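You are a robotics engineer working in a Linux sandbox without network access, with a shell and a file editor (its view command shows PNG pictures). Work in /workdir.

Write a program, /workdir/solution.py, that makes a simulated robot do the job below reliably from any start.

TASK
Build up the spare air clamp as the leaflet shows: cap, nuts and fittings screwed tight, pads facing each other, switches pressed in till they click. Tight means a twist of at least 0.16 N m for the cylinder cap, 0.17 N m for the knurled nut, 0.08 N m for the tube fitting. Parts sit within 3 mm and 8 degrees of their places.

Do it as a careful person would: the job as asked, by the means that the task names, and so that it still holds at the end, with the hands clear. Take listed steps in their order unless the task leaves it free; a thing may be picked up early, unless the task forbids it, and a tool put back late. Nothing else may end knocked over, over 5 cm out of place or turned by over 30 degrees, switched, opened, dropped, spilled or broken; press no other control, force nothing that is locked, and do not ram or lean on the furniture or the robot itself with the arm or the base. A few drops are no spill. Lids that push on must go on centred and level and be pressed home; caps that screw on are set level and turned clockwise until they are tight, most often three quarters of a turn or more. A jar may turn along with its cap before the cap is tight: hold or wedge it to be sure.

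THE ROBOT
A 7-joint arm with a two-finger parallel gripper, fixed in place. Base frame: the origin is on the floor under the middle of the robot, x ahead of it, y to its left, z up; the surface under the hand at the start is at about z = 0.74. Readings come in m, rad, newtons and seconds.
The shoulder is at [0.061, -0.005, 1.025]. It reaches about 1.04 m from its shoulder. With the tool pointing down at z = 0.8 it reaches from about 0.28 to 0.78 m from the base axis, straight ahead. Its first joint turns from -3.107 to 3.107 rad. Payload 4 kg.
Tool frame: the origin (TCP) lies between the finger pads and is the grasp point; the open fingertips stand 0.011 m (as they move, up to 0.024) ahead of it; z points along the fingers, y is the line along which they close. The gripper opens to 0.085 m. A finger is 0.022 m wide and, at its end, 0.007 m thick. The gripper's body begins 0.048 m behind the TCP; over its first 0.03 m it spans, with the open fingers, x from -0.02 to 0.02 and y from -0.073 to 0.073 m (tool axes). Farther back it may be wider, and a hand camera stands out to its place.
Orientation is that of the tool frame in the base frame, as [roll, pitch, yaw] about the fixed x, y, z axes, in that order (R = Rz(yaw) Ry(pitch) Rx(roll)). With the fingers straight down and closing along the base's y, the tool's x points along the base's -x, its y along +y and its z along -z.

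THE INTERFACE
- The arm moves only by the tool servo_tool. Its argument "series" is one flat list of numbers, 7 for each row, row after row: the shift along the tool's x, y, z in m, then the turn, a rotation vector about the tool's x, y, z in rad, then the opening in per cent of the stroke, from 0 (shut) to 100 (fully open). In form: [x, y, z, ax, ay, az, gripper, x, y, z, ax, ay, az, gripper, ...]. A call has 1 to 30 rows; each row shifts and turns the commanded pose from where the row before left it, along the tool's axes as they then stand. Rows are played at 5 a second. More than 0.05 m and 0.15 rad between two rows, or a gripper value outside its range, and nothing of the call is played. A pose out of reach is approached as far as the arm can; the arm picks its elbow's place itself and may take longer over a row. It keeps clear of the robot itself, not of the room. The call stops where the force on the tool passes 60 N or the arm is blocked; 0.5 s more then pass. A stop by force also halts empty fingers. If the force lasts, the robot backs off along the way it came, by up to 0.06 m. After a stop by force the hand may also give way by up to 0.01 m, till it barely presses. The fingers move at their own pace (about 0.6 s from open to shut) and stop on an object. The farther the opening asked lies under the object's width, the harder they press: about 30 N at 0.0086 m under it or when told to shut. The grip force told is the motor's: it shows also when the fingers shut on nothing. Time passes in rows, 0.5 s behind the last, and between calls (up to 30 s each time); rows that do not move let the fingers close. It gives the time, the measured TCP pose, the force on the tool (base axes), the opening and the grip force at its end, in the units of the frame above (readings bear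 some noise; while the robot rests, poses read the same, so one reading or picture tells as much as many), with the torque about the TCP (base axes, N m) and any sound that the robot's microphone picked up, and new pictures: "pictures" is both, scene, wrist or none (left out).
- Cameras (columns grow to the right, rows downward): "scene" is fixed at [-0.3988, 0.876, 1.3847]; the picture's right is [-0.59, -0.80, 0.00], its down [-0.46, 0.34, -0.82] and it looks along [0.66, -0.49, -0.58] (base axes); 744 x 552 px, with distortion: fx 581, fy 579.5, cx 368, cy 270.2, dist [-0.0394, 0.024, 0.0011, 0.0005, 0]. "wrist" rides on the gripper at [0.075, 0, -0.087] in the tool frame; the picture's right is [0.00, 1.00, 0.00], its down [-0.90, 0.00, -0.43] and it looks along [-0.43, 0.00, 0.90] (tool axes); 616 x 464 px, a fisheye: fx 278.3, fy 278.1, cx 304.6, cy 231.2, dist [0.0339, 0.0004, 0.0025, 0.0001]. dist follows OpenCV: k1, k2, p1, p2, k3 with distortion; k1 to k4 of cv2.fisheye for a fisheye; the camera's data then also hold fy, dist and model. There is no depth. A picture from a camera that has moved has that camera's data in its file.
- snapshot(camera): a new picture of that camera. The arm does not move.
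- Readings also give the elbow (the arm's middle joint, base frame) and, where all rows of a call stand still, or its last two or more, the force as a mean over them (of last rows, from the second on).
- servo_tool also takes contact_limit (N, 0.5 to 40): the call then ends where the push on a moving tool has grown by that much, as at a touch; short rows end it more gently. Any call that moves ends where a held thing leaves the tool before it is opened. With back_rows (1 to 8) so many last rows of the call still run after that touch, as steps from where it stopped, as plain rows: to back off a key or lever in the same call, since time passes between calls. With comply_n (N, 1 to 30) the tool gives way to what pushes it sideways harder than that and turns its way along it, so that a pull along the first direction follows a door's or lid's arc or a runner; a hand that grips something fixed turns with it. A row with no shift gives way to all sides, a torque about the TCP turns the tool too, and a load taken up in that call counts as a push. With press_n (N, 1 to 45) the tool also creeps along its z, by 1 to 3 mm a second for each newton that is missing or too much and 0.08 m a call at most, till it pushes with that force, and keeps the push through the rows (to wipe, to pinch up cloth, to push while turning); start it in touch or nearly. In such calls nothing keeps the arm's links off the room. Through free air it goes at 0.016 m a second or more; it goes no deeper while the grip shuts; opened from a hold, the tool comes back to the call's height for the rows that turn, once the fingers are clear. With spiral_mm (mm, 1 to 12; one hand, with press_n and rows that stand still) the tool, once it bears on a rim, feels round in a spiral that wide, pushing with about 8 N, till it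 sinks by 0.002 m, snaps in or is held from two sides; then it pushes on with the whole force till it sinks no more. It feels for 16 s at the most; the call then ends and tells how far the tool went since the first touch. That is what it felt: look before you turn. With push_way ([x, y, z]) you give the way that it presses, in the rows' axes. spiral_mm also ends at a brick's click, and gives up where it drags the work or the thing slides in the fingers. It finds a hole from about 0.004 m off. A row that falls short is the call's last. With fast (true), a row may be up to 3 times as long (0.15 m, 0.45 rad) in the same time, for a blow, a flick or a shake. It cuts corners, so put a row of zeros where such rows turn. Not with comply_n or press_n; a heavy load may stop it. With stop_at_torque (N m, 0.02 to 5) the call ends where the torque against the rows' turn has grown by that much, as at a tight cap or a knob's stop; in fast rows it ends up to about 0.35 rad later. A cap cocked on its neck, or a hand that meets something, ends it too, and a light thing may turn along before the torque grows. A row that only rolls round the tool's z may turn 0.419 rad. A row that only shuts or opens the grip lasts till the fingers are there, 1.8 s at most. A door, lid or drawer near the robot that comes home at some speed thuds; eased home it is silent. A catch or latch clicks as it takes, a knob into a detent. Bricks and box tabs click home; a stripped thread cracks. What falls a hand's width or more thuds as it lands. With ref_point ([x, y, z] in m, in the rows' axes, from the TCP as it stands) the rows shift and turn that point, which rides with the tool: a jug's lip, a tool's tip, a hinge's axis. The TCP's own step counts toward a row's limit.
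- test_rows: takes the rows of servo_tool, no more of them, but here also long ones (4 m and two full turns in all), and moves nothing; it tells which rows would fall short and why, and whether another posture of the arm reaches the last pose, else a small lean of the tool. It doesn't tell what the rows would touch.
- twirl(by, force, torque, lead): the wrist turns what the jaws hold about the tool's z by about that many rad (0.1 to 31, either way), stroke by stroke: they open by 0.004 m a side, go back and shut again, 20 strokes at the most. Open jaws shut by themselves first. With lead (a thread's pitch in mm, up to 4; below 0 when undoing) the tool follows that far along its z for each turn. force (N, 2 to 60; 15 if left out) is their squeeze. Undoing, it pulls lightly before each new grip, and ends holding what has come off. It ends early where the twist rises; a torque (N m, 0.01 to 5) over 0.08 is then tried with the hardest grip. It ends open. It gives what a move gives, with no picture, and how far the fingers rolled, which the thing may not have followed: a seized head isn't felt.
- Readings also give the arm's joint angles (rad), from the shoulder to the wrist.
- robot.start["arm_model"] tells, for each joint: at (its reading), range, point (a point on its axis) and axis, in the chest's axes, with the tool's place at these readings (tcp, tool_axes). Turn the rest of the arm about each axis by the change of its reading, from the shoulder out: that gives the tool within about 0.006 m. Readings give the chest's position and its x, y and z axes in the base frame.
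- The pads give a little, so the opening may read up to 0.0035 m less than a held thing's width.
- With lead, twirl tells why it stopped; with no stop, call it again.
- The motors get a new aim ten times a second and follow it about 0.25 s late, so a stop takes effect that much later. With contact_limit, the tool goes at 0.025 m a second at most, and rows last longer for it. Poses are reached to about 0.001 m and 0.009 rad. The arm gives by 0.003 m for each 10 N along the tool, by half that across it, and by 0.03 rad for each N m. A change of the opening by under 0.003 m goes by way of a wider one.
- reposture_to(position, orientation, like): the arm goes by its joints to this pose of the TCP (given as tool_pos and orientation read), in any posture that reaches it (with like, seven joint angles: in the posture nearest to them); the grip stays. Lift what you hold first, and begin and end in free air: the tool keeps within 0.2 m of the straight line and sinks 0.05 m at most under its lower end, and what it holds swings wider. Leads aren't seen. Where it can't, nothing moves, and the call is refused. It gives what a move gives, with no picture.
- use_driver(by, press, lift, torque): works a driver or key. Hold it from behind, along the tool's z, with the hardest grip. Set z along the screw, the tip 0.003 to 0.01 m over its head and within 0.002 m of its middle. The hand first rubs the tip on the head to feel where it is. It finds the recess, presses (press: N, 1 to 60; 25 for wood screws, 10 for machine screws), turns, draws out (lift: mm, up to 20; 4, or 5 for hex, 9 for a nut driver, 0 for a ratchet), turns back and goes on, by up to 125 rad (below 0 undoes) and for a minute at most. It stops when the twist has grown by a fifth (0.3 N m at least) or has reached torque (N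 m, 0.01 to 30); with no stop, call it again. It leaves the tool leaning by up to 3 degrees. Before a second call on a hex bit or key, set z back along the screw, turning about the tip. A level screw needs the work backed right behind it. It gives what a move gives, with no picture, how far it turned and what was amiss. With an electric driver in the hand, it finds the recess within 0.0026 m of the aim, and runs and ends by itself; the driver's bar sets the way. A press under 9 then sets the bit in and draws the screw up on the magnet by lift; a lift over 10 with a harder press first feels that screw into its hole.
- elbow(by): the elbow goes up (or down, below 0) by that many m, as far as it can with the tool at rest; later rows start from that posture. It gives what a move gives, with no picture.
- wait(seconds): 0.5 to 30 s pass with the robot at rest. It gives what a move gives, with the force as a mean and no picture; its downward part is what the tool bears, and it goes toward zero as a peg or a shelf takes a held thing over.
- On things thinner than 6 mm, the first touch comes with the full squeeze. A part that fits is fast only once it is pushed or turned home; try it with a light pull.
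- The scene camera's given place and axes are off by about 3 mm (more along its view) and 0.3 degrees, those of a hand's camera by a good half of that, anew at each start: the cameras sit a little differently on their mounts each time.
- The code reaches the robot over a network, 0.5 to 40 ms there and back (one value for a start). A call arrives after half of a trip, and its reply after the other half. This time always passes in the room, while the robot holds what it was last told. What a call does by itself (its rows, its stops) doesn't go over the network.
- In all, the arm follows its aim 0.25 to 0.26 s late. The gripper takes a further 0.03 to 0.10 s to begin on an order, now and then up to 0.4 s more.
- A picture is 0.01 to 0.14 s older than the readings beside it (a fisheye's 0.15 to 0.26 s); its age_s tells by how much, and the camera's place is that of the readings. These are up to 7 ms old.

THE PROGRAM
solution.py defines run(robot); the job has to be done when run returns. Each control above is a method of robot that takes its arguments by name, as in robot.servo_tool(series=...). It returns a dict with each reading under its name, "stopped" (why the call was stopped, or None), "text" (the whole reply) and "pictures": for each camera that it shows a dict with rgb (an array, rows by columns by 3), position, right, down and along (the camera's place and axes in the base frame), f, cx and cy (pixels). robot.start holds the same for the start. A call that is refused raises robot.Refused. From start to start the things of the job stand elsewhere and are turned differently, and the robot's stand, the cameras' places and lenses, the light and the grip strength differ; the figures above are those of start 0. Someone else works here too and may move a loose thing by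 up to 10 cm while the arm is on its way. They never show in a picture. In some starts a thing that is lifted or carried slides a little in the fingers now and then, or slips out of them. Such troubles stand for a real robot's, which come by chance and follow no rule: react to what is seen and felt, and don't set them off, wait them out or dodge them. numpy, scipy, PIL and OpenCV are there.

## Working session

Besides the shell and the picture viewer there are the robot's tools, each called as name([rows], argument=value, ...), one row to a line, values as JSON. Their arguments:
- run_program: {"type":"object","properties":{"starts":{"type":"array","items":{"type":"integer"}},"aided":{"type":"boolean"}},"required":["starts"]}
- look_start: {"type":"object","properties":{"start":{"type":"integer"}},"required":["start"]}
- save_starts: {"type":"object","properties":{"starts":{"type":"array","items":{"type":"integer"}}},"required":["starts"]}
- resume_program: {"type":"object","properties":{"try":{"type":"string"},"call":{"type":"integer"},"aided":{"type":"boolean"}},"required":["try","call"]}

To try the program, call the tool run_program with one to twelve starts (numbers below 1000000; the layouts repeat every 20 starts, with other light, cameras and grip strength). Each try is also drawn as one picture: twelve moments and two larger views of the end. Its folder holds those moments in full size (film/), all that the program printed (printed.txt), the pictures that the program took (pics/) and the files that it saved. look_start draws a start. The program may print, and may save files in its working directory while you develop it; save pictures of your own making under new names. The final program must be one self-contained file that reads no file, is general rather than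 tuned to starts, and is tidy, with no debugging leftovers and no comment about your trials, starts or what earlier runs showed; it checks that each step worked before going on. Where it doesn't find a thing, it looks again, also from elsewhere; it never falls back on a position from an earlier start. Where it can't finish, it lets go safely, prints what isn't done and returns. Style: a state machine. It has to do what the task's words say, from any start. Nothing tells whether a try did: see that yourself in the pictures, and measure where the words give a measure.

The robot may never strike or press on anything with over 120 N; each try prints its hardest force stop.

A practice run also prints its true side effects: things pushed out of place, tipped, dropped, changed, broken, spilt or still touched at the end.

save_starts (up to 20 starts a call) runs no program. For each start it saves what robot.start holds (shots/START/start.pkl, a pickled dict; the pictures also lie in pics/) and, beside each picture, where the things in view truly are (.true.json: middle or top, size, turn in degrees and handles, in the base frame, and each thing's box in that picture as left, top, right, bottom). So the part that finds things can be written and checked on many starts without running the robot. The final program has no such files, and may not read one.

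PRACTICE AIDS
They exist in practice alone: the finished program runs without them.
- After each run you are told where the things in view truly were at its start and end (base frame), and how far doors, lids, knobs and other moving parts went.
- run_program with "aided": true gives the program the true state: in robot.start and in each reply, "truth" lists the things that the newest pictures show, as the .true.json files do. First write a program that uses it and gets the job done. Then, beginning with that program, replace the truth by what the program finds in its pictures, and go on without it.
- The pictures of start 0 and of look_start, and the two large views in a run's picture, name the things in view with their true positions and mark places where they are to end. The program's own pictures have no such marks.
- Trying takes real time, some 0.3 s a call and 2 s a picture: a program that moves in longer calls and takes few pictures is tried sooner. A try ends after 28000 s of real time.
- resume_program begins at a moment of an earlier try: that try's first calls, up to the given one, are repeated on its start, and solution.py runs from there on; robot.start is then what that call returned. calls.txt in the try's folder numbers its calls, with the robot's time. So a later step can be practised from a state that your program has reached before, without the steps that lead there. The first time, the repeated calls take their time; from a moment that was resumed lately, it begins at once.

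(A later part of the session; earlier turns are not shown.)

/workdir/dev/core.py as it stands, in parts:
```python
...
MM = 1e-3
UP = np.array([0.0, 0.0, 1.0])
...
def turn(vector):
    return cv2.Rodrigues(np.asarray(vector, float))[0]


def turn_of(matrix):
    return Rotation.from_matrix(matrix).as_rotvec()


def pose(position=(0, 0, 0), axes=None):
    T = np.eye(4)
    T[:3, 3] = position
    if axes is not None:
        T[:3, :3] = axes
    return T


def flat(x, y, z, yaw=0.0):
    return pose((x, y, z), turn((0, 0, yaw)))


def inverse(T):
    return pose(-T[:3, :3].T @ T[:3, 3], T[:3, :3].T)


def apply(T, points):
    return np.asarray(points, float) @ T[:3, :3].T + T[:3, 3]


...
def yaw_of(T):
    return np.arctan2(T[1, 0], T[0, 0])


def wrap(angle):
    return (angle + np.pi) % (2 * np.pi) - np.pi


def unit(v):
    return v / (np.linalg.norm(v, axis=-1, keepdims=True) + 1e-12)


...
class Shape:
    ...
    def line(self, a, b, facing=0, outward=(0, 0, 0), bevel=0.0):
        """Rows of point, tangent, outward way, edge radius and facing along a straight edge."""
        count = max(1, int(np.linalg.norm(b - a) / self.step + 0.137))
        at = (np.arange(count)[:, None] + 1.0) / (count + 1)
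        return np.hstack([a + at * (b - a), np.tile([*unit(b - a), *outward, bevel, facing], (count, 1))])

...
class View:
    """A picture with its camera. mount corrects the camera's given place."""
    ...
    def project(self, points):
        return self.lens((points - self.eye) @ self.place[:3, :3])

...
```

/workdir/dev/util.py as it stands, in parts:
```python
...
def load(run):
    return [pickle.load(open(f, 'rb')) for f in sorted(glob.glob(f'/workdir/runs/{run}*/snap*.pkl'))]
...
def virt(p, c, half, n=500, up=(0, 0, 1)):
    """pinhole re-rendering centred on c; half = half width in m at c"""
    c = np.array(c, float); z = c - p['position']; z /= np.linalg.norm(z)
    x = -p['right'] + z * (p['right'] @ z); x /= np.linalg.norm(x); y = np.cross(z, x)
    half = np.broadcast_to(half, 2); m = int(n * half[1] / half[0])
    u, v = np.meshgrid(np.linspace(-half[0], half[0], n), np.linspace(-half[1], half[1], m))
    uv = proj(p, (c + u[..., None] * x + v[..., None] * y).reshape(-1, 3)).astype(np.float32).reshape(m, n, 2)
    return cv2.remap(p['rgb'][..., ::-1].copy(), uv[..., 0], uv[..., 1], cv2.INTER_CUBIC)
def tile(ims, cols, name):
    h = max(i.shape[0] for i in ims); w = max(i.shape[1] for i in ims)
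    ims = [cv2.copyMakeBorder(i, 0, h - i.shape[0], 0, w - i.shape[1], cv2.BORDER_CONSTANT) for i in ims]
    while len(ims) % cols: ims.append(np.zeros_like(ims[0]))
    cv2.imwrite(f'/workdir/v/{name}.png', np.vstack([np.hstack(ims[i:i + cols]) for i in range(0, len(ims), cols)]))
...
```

View /workdir/v/leaf1.png

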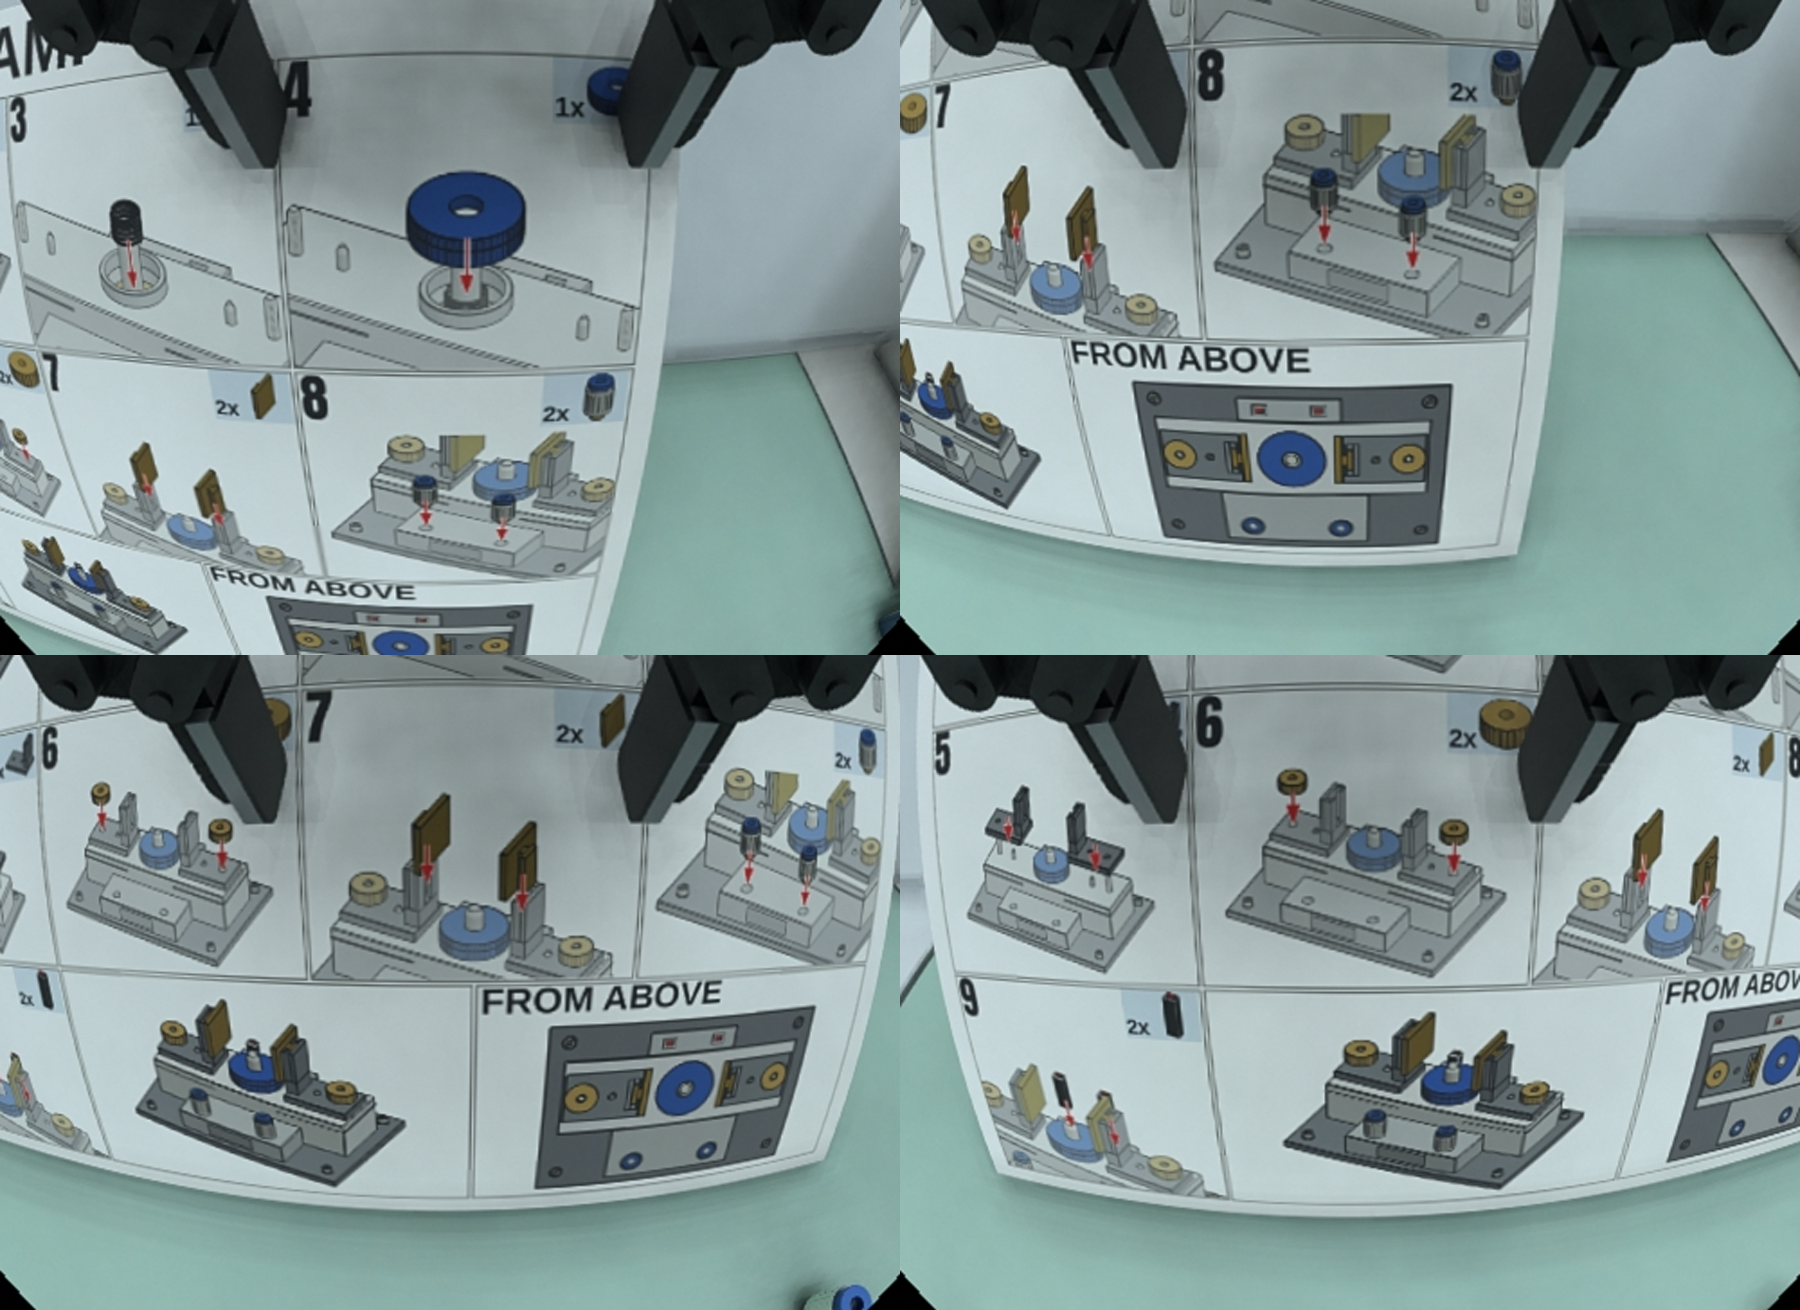

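View /workdir/v/scenes0.png

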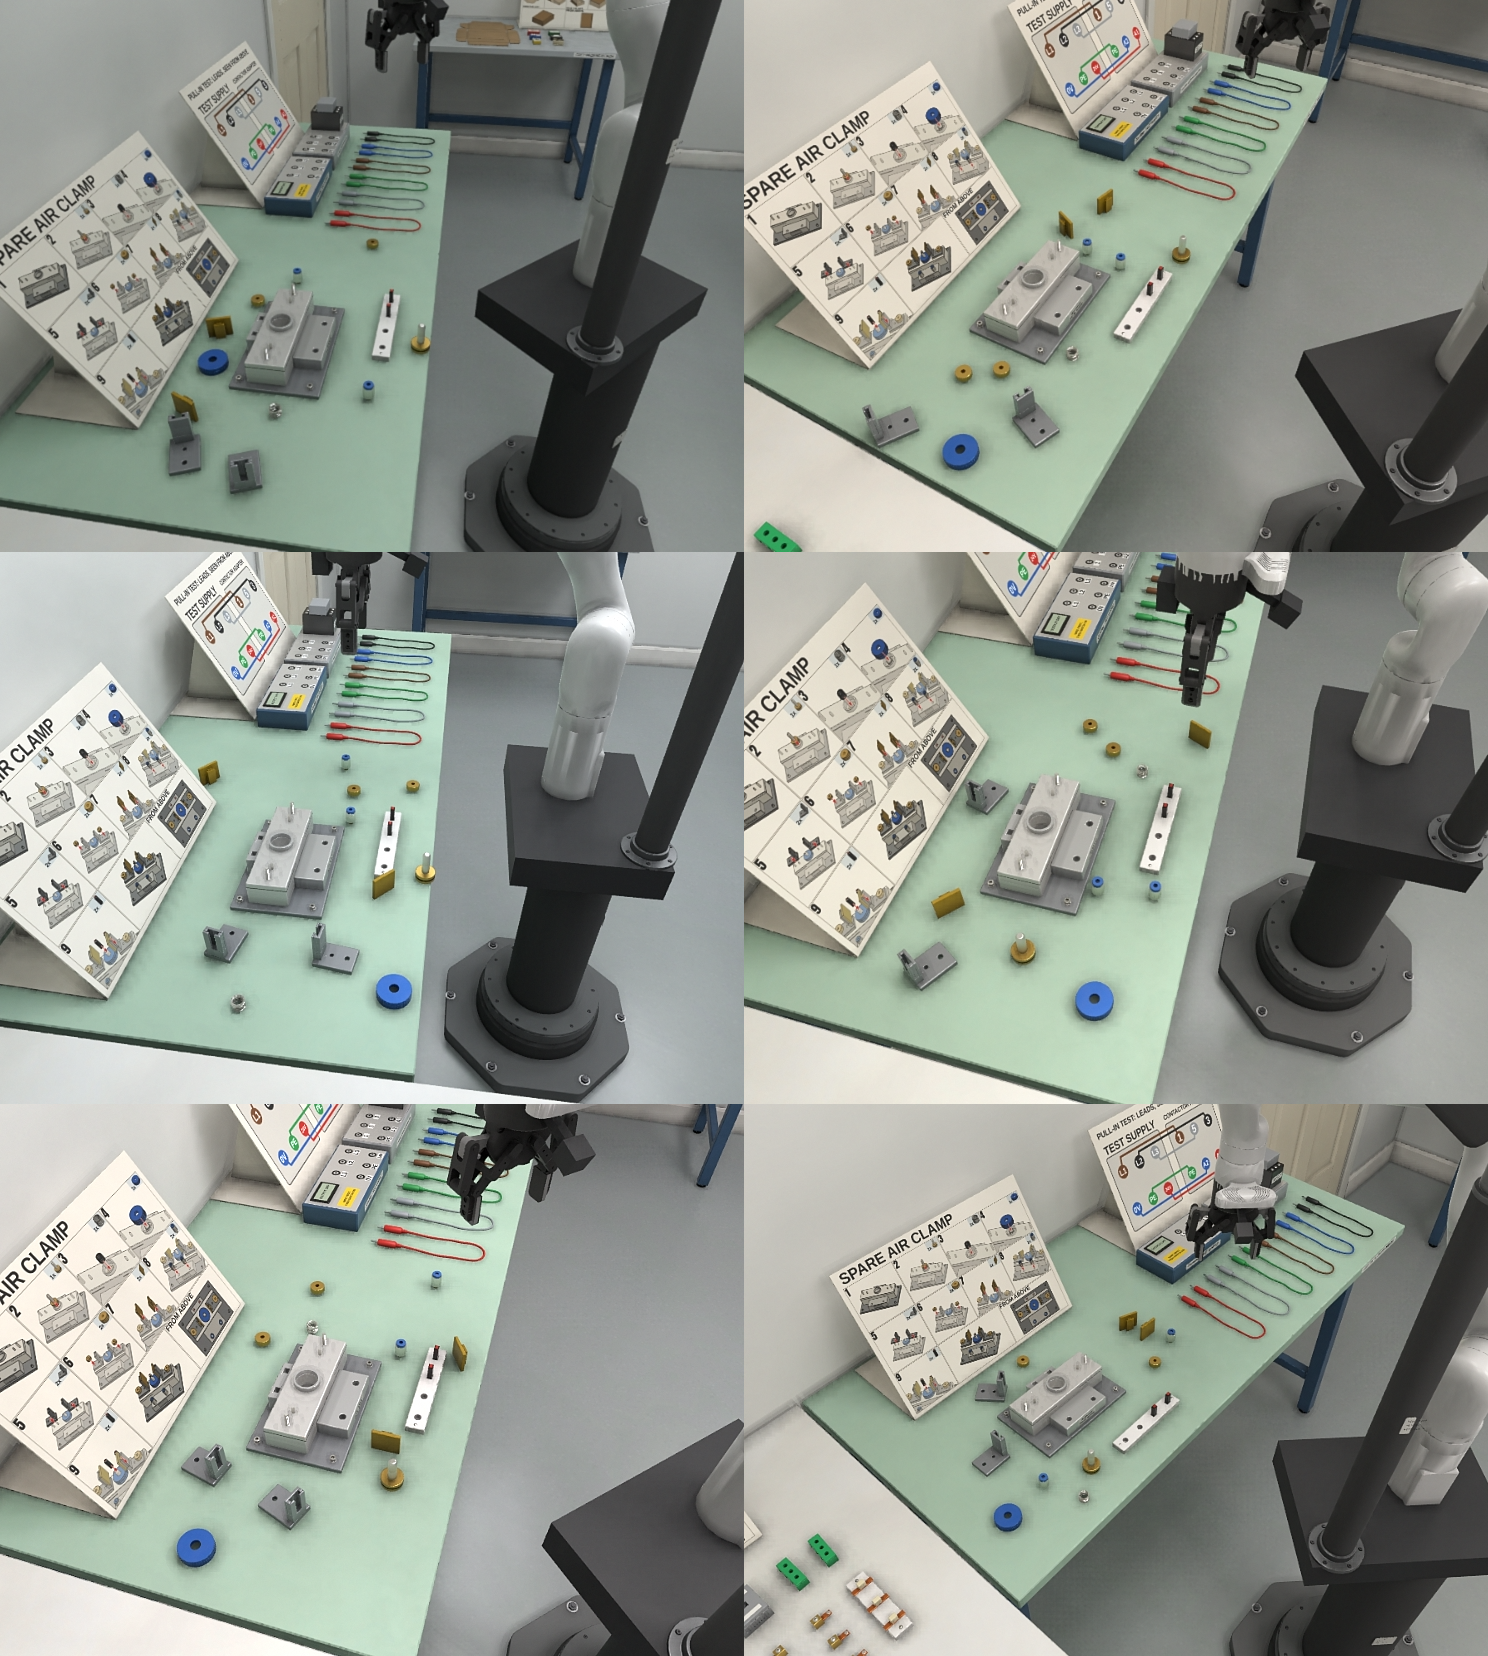

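```bash
cd /workdir; python3 - <<'E'
import pickle,json,glob,numpy as np
for s in (19,):
    seen={}
    for f in sorted(glob.glob(f'shots/{s}/pics/*.true.json')):
        for t in json.load(open(f))['things']:
            if 'size' in t: seen[(t['name'],tuple(t['centre']))]=t
    for k,t in seen.items(): print(k,t['yaw'],t['tilt'])
E
cat runs/004_start19/calls.txt | head -20
```

```text
('brass piston', (0.499, 0.544, 0.765)) -160.0 0
('piston spring', (0.413, 0.204, 0.747)) -83.0 0
('clamp jaw', (0.552, 0.461, 0.767)) -115.0 0
('grip pad', (0.468, 0.084, 0.759)) -92.0 0
('clamp jaw', (0.402, 0.361, 0.767)) 172.0 0
('grip pad', (0.378, 0.004, 0.759)) -155.0 0
('cylinder cap', (0.518, 0.138, 0.747)) 82.0 0
('knurled nut', (0.523, 0.011, 0.747)) -166.0 0
('tube fitting', (0.627, 0.085, 0.755)) 80.0 0
('reed switch', (0.37, 0.197, 0.759)) -90.0 0
('knurled nut', (0.607, 0.151, 0.747)) -50.0 0
('tube fitting', (0.313, 0.28, 0.755)) -99.0 0
('reed switch', (0.37, 0.157, 0.759)) -90.0 0
('red plug', (0.518, -0.101, 0.746)) -90.0 90
('leaflet', (0.776, 0.274, 0.873)) -88.0 0
1 1.4 s servo_tool
2 2.6 s servo_tool
3 2.7 s snapshot
4 4.3 s servo_tool
5 4.4 s snapshot
6 7.3 s servo_tool
7 7.4 s snapshot
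8 8.9 s servo_tool
9 9.0 s snapshot
10 11.9 s servo_tool
11 12.0 s snapshot
12 13.3 s servo_tool
13 13.4 s snapshot
14 16.4 s servo_tool
15 16.4 s snapshot
16 18.2 s servo_tool
17 18.2 s snapshot
18 21.2 s servo_tool
19 24.2 s servo_tool
20 27.1 s servo_tool
```

View /workdir/runs/007_start19/film.png

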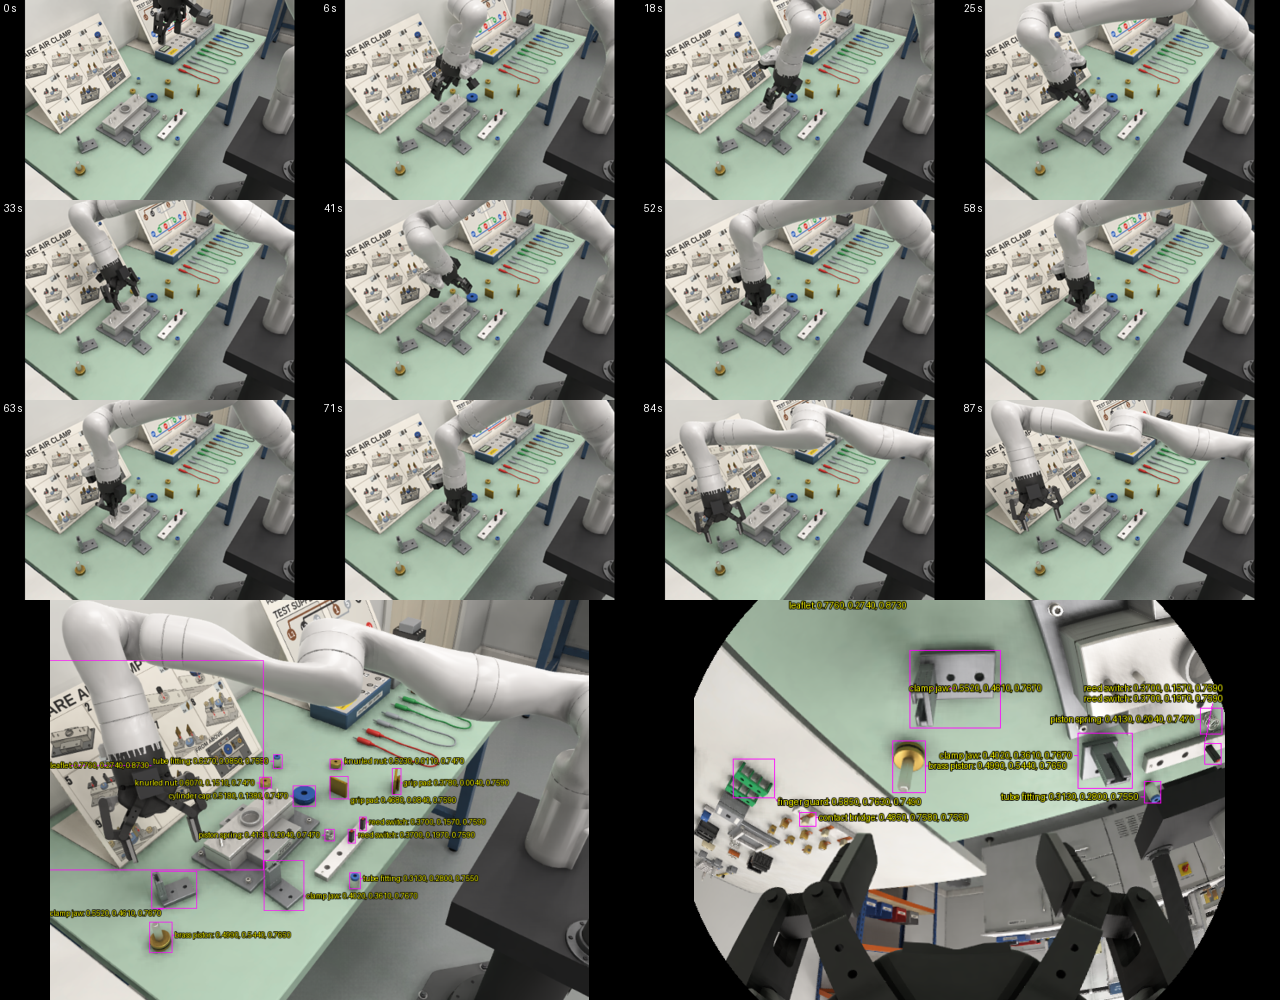

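```bash
cd /workdir; cat > dev/lab.py <<'E'
import pickle
np.set_printoptions(precision=2, suppress=True, linewidth=200)
CAM_P = np.array([0.075, 0, -0.087])
FLIP = np.diag([-1.0, 1.0, -1.0])
SH = np.array([0.061, -0.005, 1.025])
def down(heading, lean=0.0):
    return turn((0, 0, heading)) @ turn((0, -lean, 0)) @ FLIP
def tip(w):
    return np.interp(w, [0, 0.026, 0.04, 0.051, 0.07, 0.085], [0.0239, 0.0237, 0.0225, 0.0208, 0.0163, 0.0109])
def split(R):
    axis = np.cross(-UP, R[:, 2]); tilt = unit(axis) * np.arctan2(np.linalg.norm(axis), -R[2, 2])
    return tilt, yaw_of(turn(-tilt) @ R @ FLIP)
def azim(p): return np.arctan2(p[1] - SH[1], p[0] - SH[0])
class Arm:
    def __init__(s, robot):
        s.robot = robot; s.r = robot.start; s.aim = s.tool; s.g = min(100, s.r['opening'] / 0.00085); s.n = 0
    @property
    def tool(s): return pose(s.r['tool_pos'], Rotation.from_euler('xyz', s.r['orientation']).as_matrix())
    def path(s, A, B, j7, step):
        (ta, ha), (tb, hb) = split(A[:3, :3]), split(B[:3, :3])
        daz = wrap(azim(B[:3, 3]) - azim(A[:3, 3]))
        j = wrap(j7 + hb - ha - daz); dh = j - j7 + daz
        d = B[:3, 3] - A[:3, 3]
        n = max(1, int(np.ceil(max(np.linalg.norm(d) / step, np.hypot(dh, np.linalg.norm(tb - ta)) / 0.135) - 1e-6)))
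        return [pose(A[:3, 3] + d * u, turn(ta + (tb - ta) * u) @ down(ha + dh * u)) for u in np.arange(1, n + 1) / n], j
    def play(s, rows, **k):
        while rows:
            s.r = s.robot.servo_tool(series=[float(x) for r in rows[:30] for x in r], pictures='none', **k); rows = rows[30:]
            if s.r['stopped'] or 'out of reach' in s.r['text']: break
    def extra(s):
        known = ('t:', 'tool_pos', 'orientation', 'ft_', 'opening', 'finger_force', 'joint angles', 'elbow', 'chest', 'joints allow', 'truth')
        return ' | '.join(l for l in s.r['text'].split('\n') if l and not l.startswith(known))[:600]
    def show(s, tag):
        r = s.r; L = inverse(F) @ s.tool
        print(f"{tag:9s} t{r['t']:.0f} p", (L[:3, 3] * 1000).round(1), 'tip', round((L[2, 3] - tip(r['opening'])) * 1000, 1), 'h', round(np.degrees(split(L[:3, :3])[1]), 1), 'e', ((s.tool[:3, 3] - s.aim[:3, 3]) * 1000).round(1), (turn_of(s.tool[:3, :3] @ s.aim[:3, :3].T) * 1000).round(), 'F', r['ft_force'], r['ft_torque'], 'o', r['opening'], r['finger_force'], s.extra())
    def go(s, *Ts, g=None, step=0.045, rest=0, tag='go', **k):
        if g is not None: s.g = g
        rows = []; A = s.aim; j7 = s.r['joint angles'][6]
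        for B in Ts:
            P, j7 = s.path(A, B, j7, step); last = A
            for X in P:
                D = inverse(A) @ X; rows.append([*D[:3, 3], *turn_of(D[:3, :3]), s.g]); A = X
        s.play(rows + [[0] * 6 + [s.g]] * rest, **k)
        s.aim = A
        if s.r['stopped']:
            d = unit(A[:3, 3] - last[:3, 3]); s.aim = pose(last[:3, 3] + d * ((s.tool[:3, 3] - last[:3, 3]) @ d), A[:3, :3])
        s.show(tag)
    def call(s, name, **k):
        s.r = getattr(s.robot, name)(**k); s.show(name); s.aim = s.tool
    def press(s, force, rows=5, tag='press', **k):
        s.play([[0] * 6 + [s.g]] * rows, press_n=force, **k); s.show(tag); s.aim = s.tool
    def grip(s, g, tag='grip'):
        s.g = g; s.play([[0] * 6 + [g]]); s.show(tag)
    def snap(s, cam='wrist', tag=''):
        s.r = s.robot.wait(seconds=0.5)
        r = s.robot.snapshot(camera=cam)
        d = dict(r['pictures'][cam]); d['tool'] = s.tool; d['truth'] = r.get('truth'); d['tag'] = tag; d['opening'] = s.r['opening']; d['joints'] = s.r['joint angles']
        pickle.dump(d, open(f'snap{s.n:03d}.pkl', 'wb')); s.n += 1
        return d
    def truth(s, name):
        d = s.snap('scene')
        for t in d['truth'] or []:
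            if name in t['name'] and 'centre' in t: print('   ', t['name'], (apply(inverse(F), t['centre']) * 1000).round(1), 'yaw', t['yaw'], 'tilt', t['tilt'], t['foot_top_z'])
    def up(s, z=0.93): return pose((*s.aim[:2, 3], z), s.aim[:3, :3])
    def over(s, xy, heading, z, g=None, tag='over', top=0.90):
        s.go(s.up(max(top, s.aim[2, 3])), pose((*xy, top), down(heading)), pose((*xy, z), down(heading)), g=g, rest=1, tag=tag)
    def pick(s, xy, heading, width, tipz, room=0.016):
        z = 0.74 + tipz + tip(width)
        s.over(xy, heading, z + 0.03, g=(width + room) / 0.00085)
        s.go(s.up(z), step=0.005, contact_limit=5, tag='down'); s.grip(0)
        s.go(s.up(z + 0.02), step=0.01, tag='lift')
F = flat(0.5298, 0.2876, 0.74, np.radians(0.13))
def fx(x, y): return apply(F, (x * MM, y * MM, 0))[:2]
E
cat > dev/e6.py <<'E'
def run(robot):
    a = Arm(robot)
    # hand pictures
    for h, g in ((-np.pi / 2 - 0.6, 100), (-0.6, 100), (-0.6, 50), (-0.6, 25), (-0.6, 0)):
        a.go(pose((0.40, 0.36, 0.88), down(h)), g=g, rest=4); a.snap('scene'); a.snap()
    a.pick((0.499, 0.544), -np.pi, 0.012, 0.034)
    a.over(fx(0, 0), -np.pi, 0.74 + 0.056 + 0.034 + tip(0.012) + 0.010); a.snap(tag='piston hover')
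    a.go(a.up(0.74 + 0.062 + tip(0.012)), step=0.001, contact_limit=3, tag='insert')
    a.snap(tag='piston in'); a.truth('piston')
    print('\n' * 3000)
E
cat dev/core.py dev/lab.py dev/e6.py > solution.py
```

```text
(no output)
```

run_program(starts=[19], aided=true)

```text
start 19: the program ran to its end; ended at 43 s after 37 calls; force stops 0; side effects: clamp piston is still touched; picture: runs/008_start19/film.png
truly, at the start (base frame, m): brass piston middle [0.499, 0.544, 0.765], turned -160.0 degrees; piston spring middle [0.413, 0.204, 0.747], turned -83.0 degrees; clamp jaw middle [0.552, 0.461, 0.767], turned -115.0 degrees; grip pad middle [0.468, 0.084, 0.759], turned -92.0 degrees; clamp jaw middle [0.402, 0.361, 0.767], turned 172.0 degrees; grip pad middle [0.378, 0.004, 0.759], turned -155.0 degrees; cylinder cap middle [0.518, 0.138, 0.747], turned 82.0 degrees; knurled nut middle [0.523, 0.011, 0.747], turned -166.0 degrees; tube fitting middle [0.627, 0.085, 0.755], turned 80.0 degrees; reed switch middle [0.37, 0.197, 0.759], turned -90.0 degrees; knurled nut middle [0.607, 0.151, 0.747], turned -50.0 degrees; tube fitting middle [0.313, 0.28, 0.755], turned -99.0 degrees; reed switch middle [0.37, 0.157, 0.759], turned -90.0 degrees; red plug middle [0.518, -0.101, 0.746], turned -90.0 degrees; red lead middle [0.411, -0.123, 0.743]; leaflet middle [0.776, 0.274, 0.873], turned -88.0 degrees
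truly, at the end (base frame, m): brass piston middle [0.531, 0.288, 0.82], turned -161.0 degrees; piston spring middle [0.413, 0.204, 0.747], turned -83.0 degrees; clamp jaw middle [0.552, 0.461, 0.767], turned -115.0 degrees; grip pad middle [0.468, 0.084, 0.759], turned -92.0 degrees; clamp jaw middle [0.402, 0.361, 0.767], turned 172.0 degrees; grip pad middle [0.378, 0.004, 0.759], turned -155.0 degrees; cylinder cap middle [0.518, 0.138, 0.747], turned 82.0 degrees; knurled nut middle [0.523, 0.011, 0.747], turned -166.0 degrees; tube fitting middle [0.627, 0.085, 0.755], turned 80.0 degrees; reed switch middle [0.37, 0.197, 0.759], turned -90.0 degrees; knurled nut middle [0.607, 0.151, 0.747], turned -50.0 degrees; tube fitting middle [0.313, 0.28, 0.755], turned -99.0 degrees; reed switch middle [0.37, 0.157, 0.759], turned -90.0 degrees; leaflet middle [0.776, 0.274, 0.873], turned -88.0 degrees; red plug middle [0.518, -0.101, 0.746], turned -90.0 degrees; red lead middle [0.411, -0.123, 0.743]
```

```bash
cd /workdir; grep -v '^$' runs/008*/printed.txt; cd dev; python3 - <<'E'
from util import *
S=load('008')
tile([virt(s,s['tool'][:3,3]+[0,0,0.09],(0.13,0.15),360) if False else s['rgb'][...,::-1] for s in S[0:4:2]],2,'a')
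tile([s['rgb'][...,::-1] for s in S[3:12:2][:4]+S[10:12]],3,'b')
E
```

```text
go        t5 p [-129.9   72.9  140.2] tip 129.3 h -124.5 e [-0.3  0.2  0.2] [ 2. -2.  0.] F [-0.5, -0.9, -0.1] [0.04, 0.0, 0.0] o 0.0855 0.1 mean force: [0.18, 0.29, -0.19]
go        t11 p [-129.7   73.2  140.3] tip 129.4 h -34.6 e [-0.1  0.5  0.3] [ 2.  1. -2.] F [0.8, -0.1, -0.7] [0.01, 0.0, -0.05] o 0.0855 0.1 mean force: [0.15, 0.2, 0.13]
go        t15 p [-129.5   72.9  140.3] tip 118.2 h -34.6 e [0.1 0.2 0.3] [ 2.  1. -2.] F [0.2, -0.8, 0.6] [0.0, 0.01, -0.01] o 0.0426 0.1 mean force: [0.11, 0.12, -0.15]
go        t19 p [-129.5   72.9  140.3] tip 116.6 h -34.6 e [0.1 0.2 0.3] [ 2.  1. -2.] F [-0.6, -0.4, 0.3] [-0.03, -0.02, 0.01] o 0.0213 0.0 mean force: [-0.07, 0.11, -0.03]
go        t23 p [-129.5   72.9  140.3] tip 116.4 h -34.6 e [0.1 0.2 0.3] [ 2.  1. -2.] F [-0.2, 0.0, 0.3] [0.05, -0.01, -0.02] o 0.0 27.6 mean force: [0.04, -0.1, 0.27]
over      t30 p [-29.3 256.   87.1] tip 63.6 h 179.8 e [ 0.9 -0.5 -0.7] [-4.  1. -2.] F [-0.1, 0.4, 0.4] [0.0, 0.0, 0.0] o 0.0278 0.0 
down      t32 p [-30.5 256.4  57.2] tip 33.7 h 179.9 e [-0.3 -0.1 -0.6] [-4.  1.  0.] F [-0.5, 1.1, -0.9] [-0.02, -0.01, -0.01] o 0.0278 0.2 
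grip      t33 p [-30.8 256.6  57.7] tip 33.9 h 179.9 e [-0.6  0.1 -0.1] [-4.  1.  0.] F [-0.7, -0.3, 0.2] [-0.01, 0.0, 0.02] o 0.0121 37.3 mean force: [0.06, -0.02, 0.07]
lift      t34 p [-30.1 256.6  77.3] tip 53.5 h 179.9 e [ 0.1  0.1 -0.5] [-4.  1.  0.] F [-0.6, -0.4, -0.6] [-0.03, -0.03, -0.01] o 0.0121 37.9 
over      t36 p [  1.1   0.4 124.8] tip 101.0 h 179.9 e [1.1 0.4 1. ] [-2. -0. -0.] F [0.0, -0.2, -1.3] [-0.01, -0.02, 0.01] o 0.0121 37.5 
insert    t41 p [ -0.1   0.2 112.8] tip 89.0 h 179.9 e [-0.1  0.2 -0. ] [-2. -0. -0.] F [-0.2, -1.0, 0.3] [-0.04, 0.0, -0.02] o 0.0121 38.1 stopped in row 14: the force on the tool changed by as much as was asked; the commanded pose now lies on the row's line, as far along as the tool got
    brass piston [ 1.2  0.4 80. ] yaw -161.0 tilt 0 [0.795, 0.845]
    piston spring [-117.   -83.3    7. ] yaw -83.0 tilt 0 [0.74, 0.755]
```

View /workdir/v/a.png

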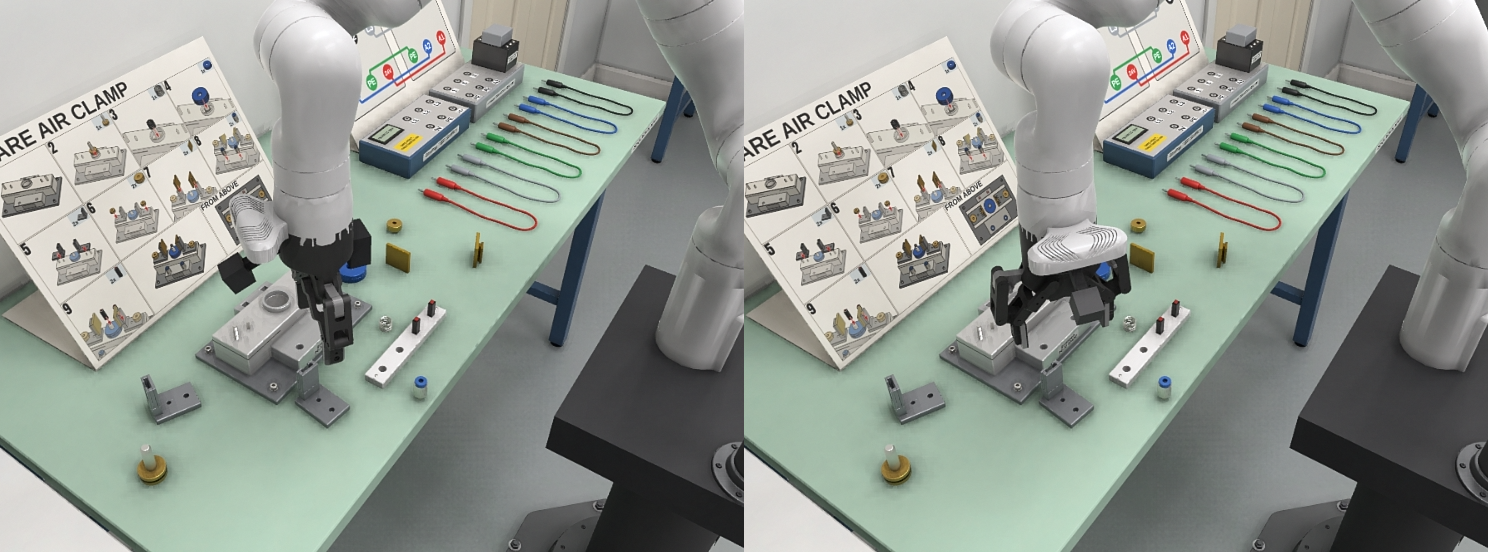

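View /workdir/v/b.png

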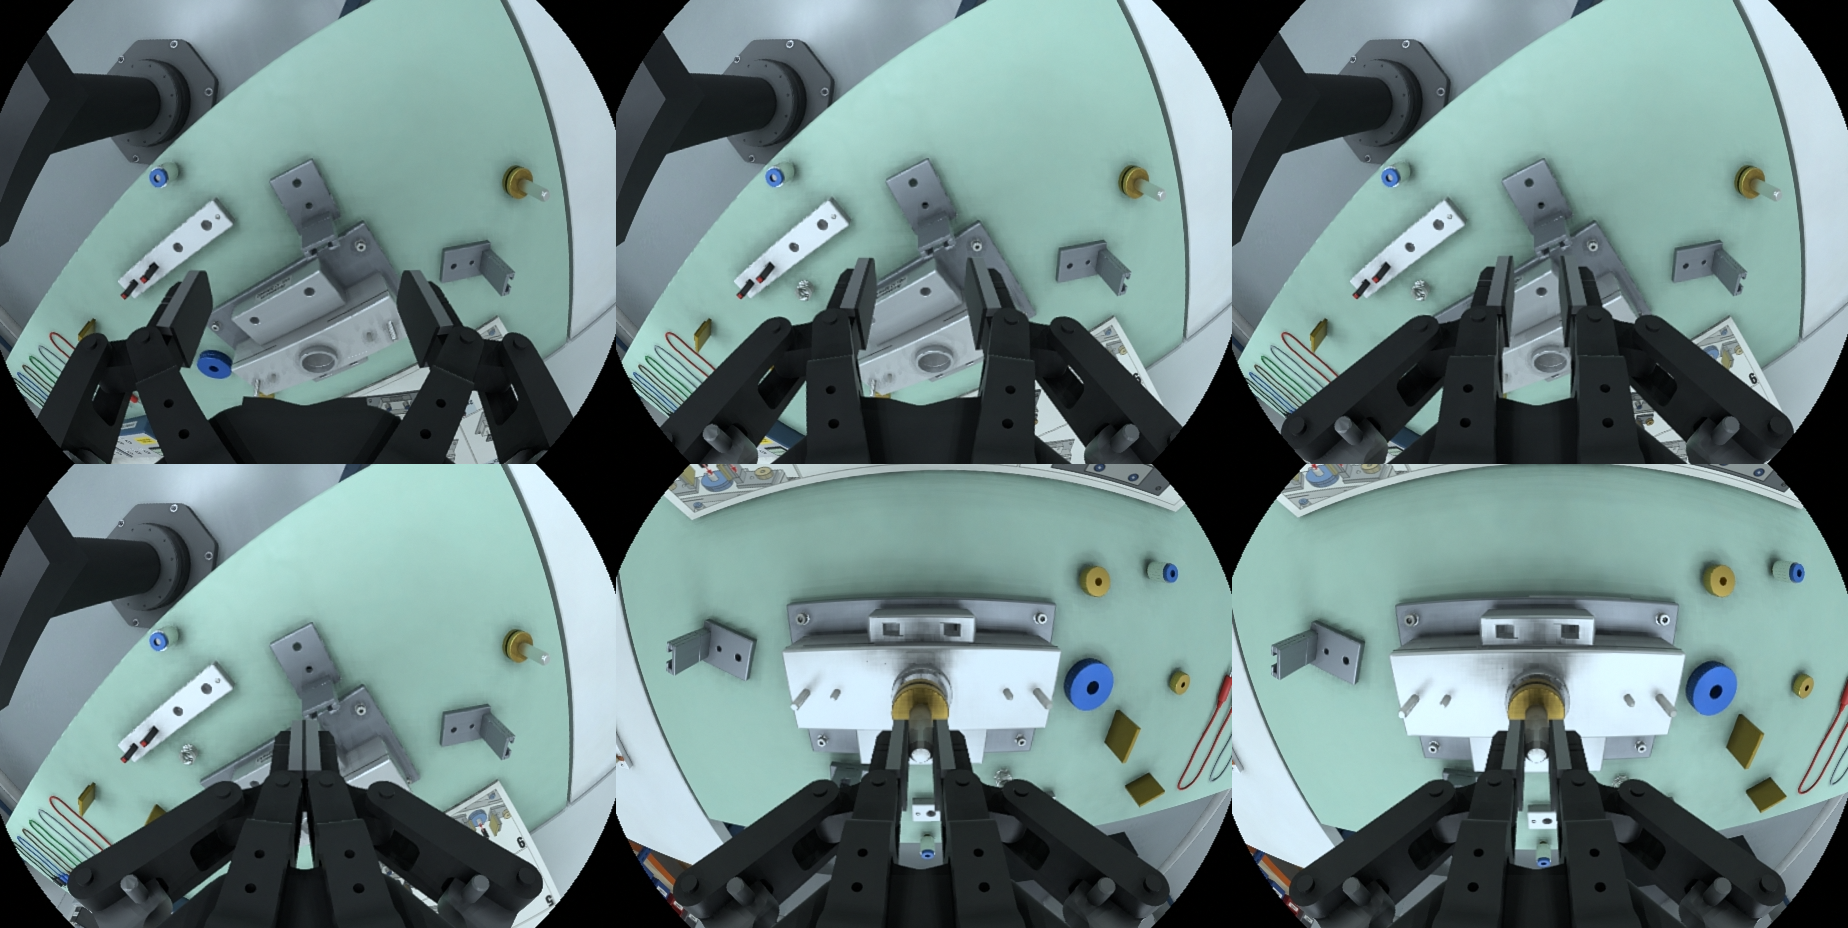

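```bash
cd /workdir; tail -8 runs/008*/calls.txt; cd dev; python3 - <<'E'
from core import *
from util import *
S=load('008')
def ortho(s,ax,at):
    v=View(s); T=s['tool']; n=3
    a,z=np.meshgrid(np.arange(-130*n,130*n)/n,np.arange(-260*n,40*n)/n)
    P=np.zeros(a.shape+(3,)); P[...,ax]=a; P[...,1-ax]=at; P[...,2]=z
    uv=v.project(apply(T,P*MM)).astype(np.float32)
    im=cv2.remap(s['rgb'][...,::-1].copy(),uv[...,0],uv[...,1],cv2.INTER_CUBIC)
    im=(255*(im/255.)**0.6).astype(np.uint8)
    for k in range(-120,130,20): cv2.line(im,((k+130)*n,0),((k+130)*n,900),(0,0,255) if k==0 else (0,200,255),1); cv2.putText(im,str(k),((k+130)*n,12),0,0.4,(0,0,255))
    for k in range(-260,40,20): cv2.line(im,(0,(k+260)*n),(780,(k+260)*n),(0,0,255) if k==0 else (0,200,255),1); cv2.putText(im,str(k),(0,(k+260)*n),0,0.4,(0,0,255))
    print(apply(inverse(T),v.eye))
    return im
tile([ortho(S[0],0,0),ortho(S[2],1,0)],2,'a')
E
cd ..; cat > dev/e6.py <<'E'
def run(robot):
    a = Arm(robot); a.g = 0
    a.press(8, rows=2, spiral_mm=3, tag='spiral')
    a.snap(tag='piston in'); a.truth('piston')
    print('\n' * 3000)
E
cat dev/core.py dev/lab.py dev/e6.py > solution.py
```

```text
30 36.3 s servo_tool
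31 37.4 s wait
32 37.4 s snapshot
33 40.8 s servo_tool
34 41.8 s wait
35 41.8 s snapshot
36 42.9 s wait
37 42.9 s snapshot
[ 0.1564441  -0.54282967 -0.55655434]
[ 0.5444409   0.15432282 -0.55536715]
```

resume_program(try="008_start19", call=33, aided=true)

```text
start 19: the program ran to its end; ended at 52 s after 5 calls; force stops 0; side effects: clamp piston is still touched; picture: runs/009_start19/film.png
truly, at the start (base frame, m): brass piston middle [0.499, 0.544, 0.765], turned -160.0 degrees; piston spring middle [0.413, 0.204, 0.747], turned -83.0 degrees; clamp jaw middle [0.552, 0.461, 0.767], turned -115.0 degrees; grip pad middle [0.468, 0.084, 0.759], turned -92.0 degrees; clamp jaw middle [0.402, 0.361, 0.767], turned 172.0 degrees; grip pad middle [0.378, 0.004, 0.759], turned -155.0 degrees; cylinder cap middle [0.518, 0.138, 0.747], turned 82.0 degrees; knurled nut middle [0.523, 0.011, 0.747], turned -166.0 degrees; tube fitting middle [0.627, 0.085, 0.755], turned 80.0 degrees; reed switch middle [0.37, 0.197, 0.759], turned -90.0 degrees; knurled nut middle [0.607, 0.151, 0.747], turned -50.0 degrees; tube fitting middle [0.313, 0.28, 0.755], turned -99.0 degrees; reed switch middle [0.37, 0.157, 0.759], turned -90.0 degrees; red plug middle [0.518, -0.101, 0.746], turned -90.0 degrees; red lead middle [0.411, -0.123, 0.743]; leaflet middle [0.776, 0.274, 0.873], turned -88.0 degrees
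truly, at the end (base frame, m): brass piston middle [0.529, 0.287, 0.792], turned -160.0 degrees; piston spring middle [0.413, 0.204, 0.747], turned -83.0 degrees; clamp jaw middle [0.552, 0.461, 0.767], turned -115.0 degrees; grip pad middle [0.468, 0.084, 0.759], turned -92.0 degrees; clamp jaw middle [0.402, 0.361, 0.767], turned 172.0 degrees; grip pad middle [0.378, 0.004, 0.759], turned -155.0 degrees; cylinder cap middle [0.518, 0.138, 0.747], turned 82.0 degrees; knurled nut middle [0.523, 0.011, 0.747], turned -166.0 degrees; tube fitting middle [0.627, 0.085, 0.755], turned 80.0 degrees; reed switch middle [0.37, 0.197, 0.759], turned -90.0 degrees; knurled nut middle [0.607, 0.151, 0.747], turned -50.0 degrees; tube fitting middle [0.313, 0.28, 0.755], turned -99.0 degrees; reed switch middle [0.37, 0.157, 0.759], turned -90.0 degrees; leaflet middle [0.776, 0.274, 0.873], turned -88.0 degrees; red plug middle [0.518, -0.101, 0.746], turned -90.0 degrees; red lead middle [0.411, -0.123, 0.743]
```

View /workdir/v/a.png

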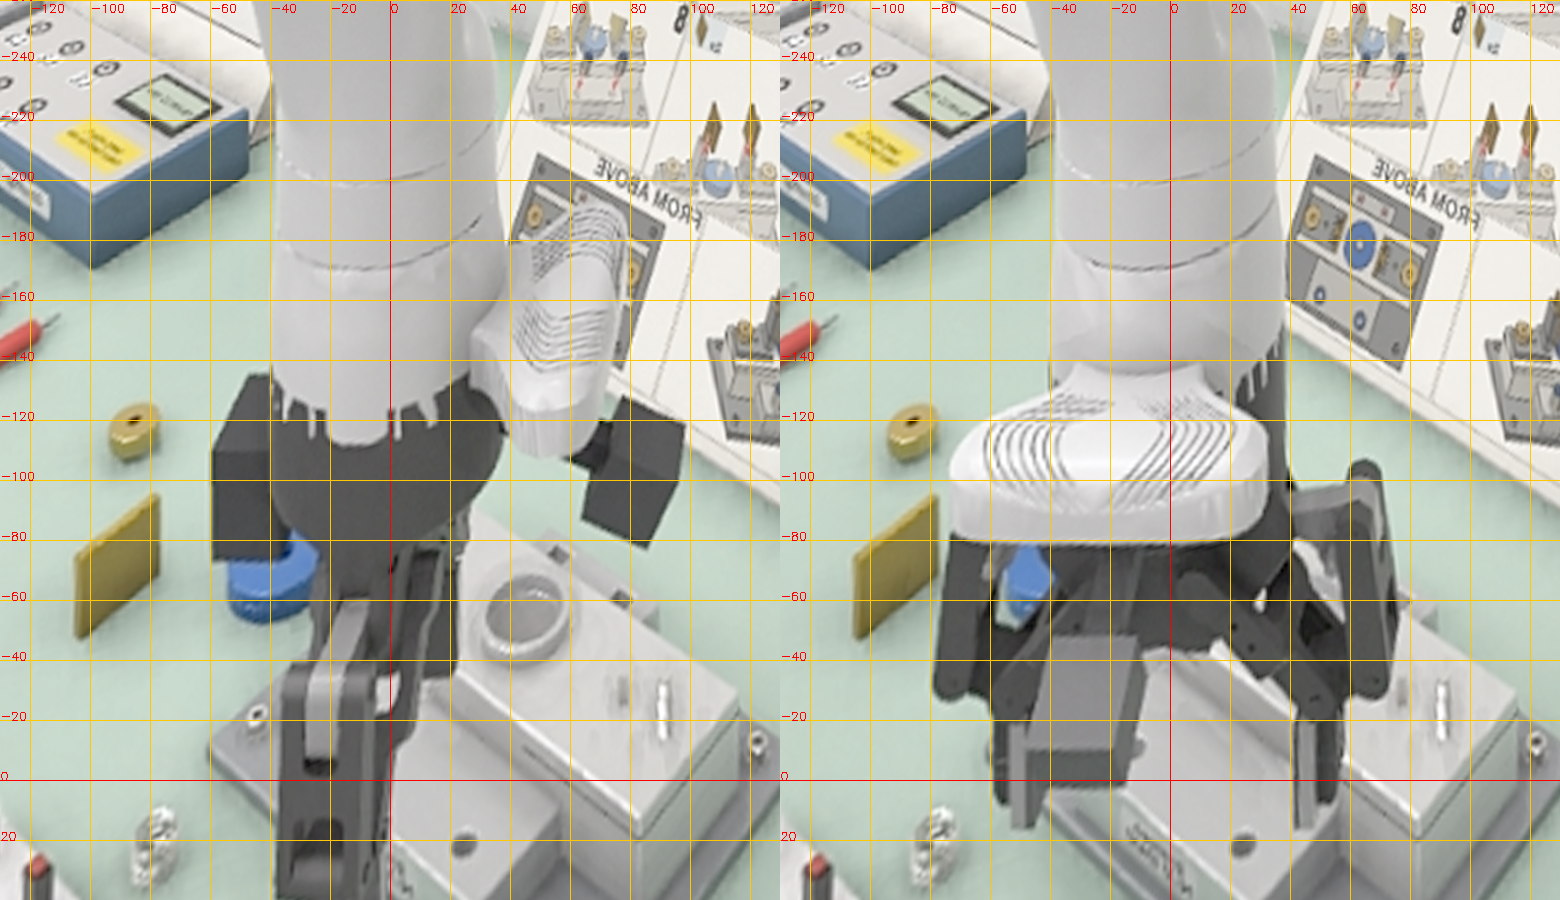

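```bash
cd /workdir; grep -v '^$' runs/009*/printed.txt; cat runs/009*/calls.txt | tail -8
```

```text
spiral    t50 p [-2.7 -1.5 84.6] tip 60.8 h -179.5 e [ -2.8  -1.6 -28. ] [ 16. -25.   9.] F [-0.1, -0.2, 1.2] [0.02, 0.02, 0.0] o 0.0123 37.6 mean force: [-1.04, -1.28, 4.9] | the tool went since the first touch: [-0.0027, -0.0016, 0.0008] | stopped in row 2: it sank and bears again, or is held from two sides; the commanded pose is now the measured one
    brass piston [-0.8 -0.6 52. ] yaw -160.0 tilt 4 [0.766, 0.818]
    piston spring [-117.   -83.3    7. ] yaw -83.0 tilt 0 [0.74, 0.755]
31 37.5 s wait
32 37.5 s snapshot
33 40.9 s servo_tool
34 50.3 s servo_tool
35 51.3 s wait
36 51.4 s snapshot
37 52.5 s wait
38 52.5 s snapshot
```

```bash
cd /workdir; cat > dev/e6.py <<'E'
def run(robot):
    a = Arm(robot); a.g = 0; H = -np.pi
    a.aim = pose((*fx(0, 0), a.aim[2, 3]), down(H))
    for k in range(3):
        a.go(a.up(0.74 + 0.055 + tip(0.012)), step=0.002, contact_limit=8, tag='insert')
    a.truth('brass')
    a.grip(25); a.go(a.up(0.86)); a.snap(tag='piston in'); a.truth('brass')
    a.pick((0.413, 0.204), H, 0.018, 0.004); a.snap(tag='spring held'); a.truth('spring')
    a.over(fx(0, 0), H, 0.74 + 0.087 + tip(0.018)); a.snap(tag='spring hover')
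    a.go(a.up(0.74 + 0.058 + tip(0.018)), step=0.001, contact_limit=4, tag='insert'); a.truth('piston'); a.snap(tag='spring on')
    a.grip(32); a.go(a.up(0.86)); a.snap(tag='spring in'); a.truth('piston')
    a.pick((0.518, 0.138), H, 0.046, 0.003); a.snap(tag='cap held'); a.truth('cap')
    a.over(fx(0, 0), H, 0.74 + 0.087 + tip(0.046)); a.snap(tag='cap hover')
    a.go(a.up(0.74 + 0.050 + tip(0.046)), step=0.001, contact_limit=5, tag='insert'); a.truth('cap'); a.snap(tag='cap on')
    print('\n' * 3000)
E
cat dev/core.py dev/lab.py dev/e6.py > solution.py
```

```text
(no output)
```

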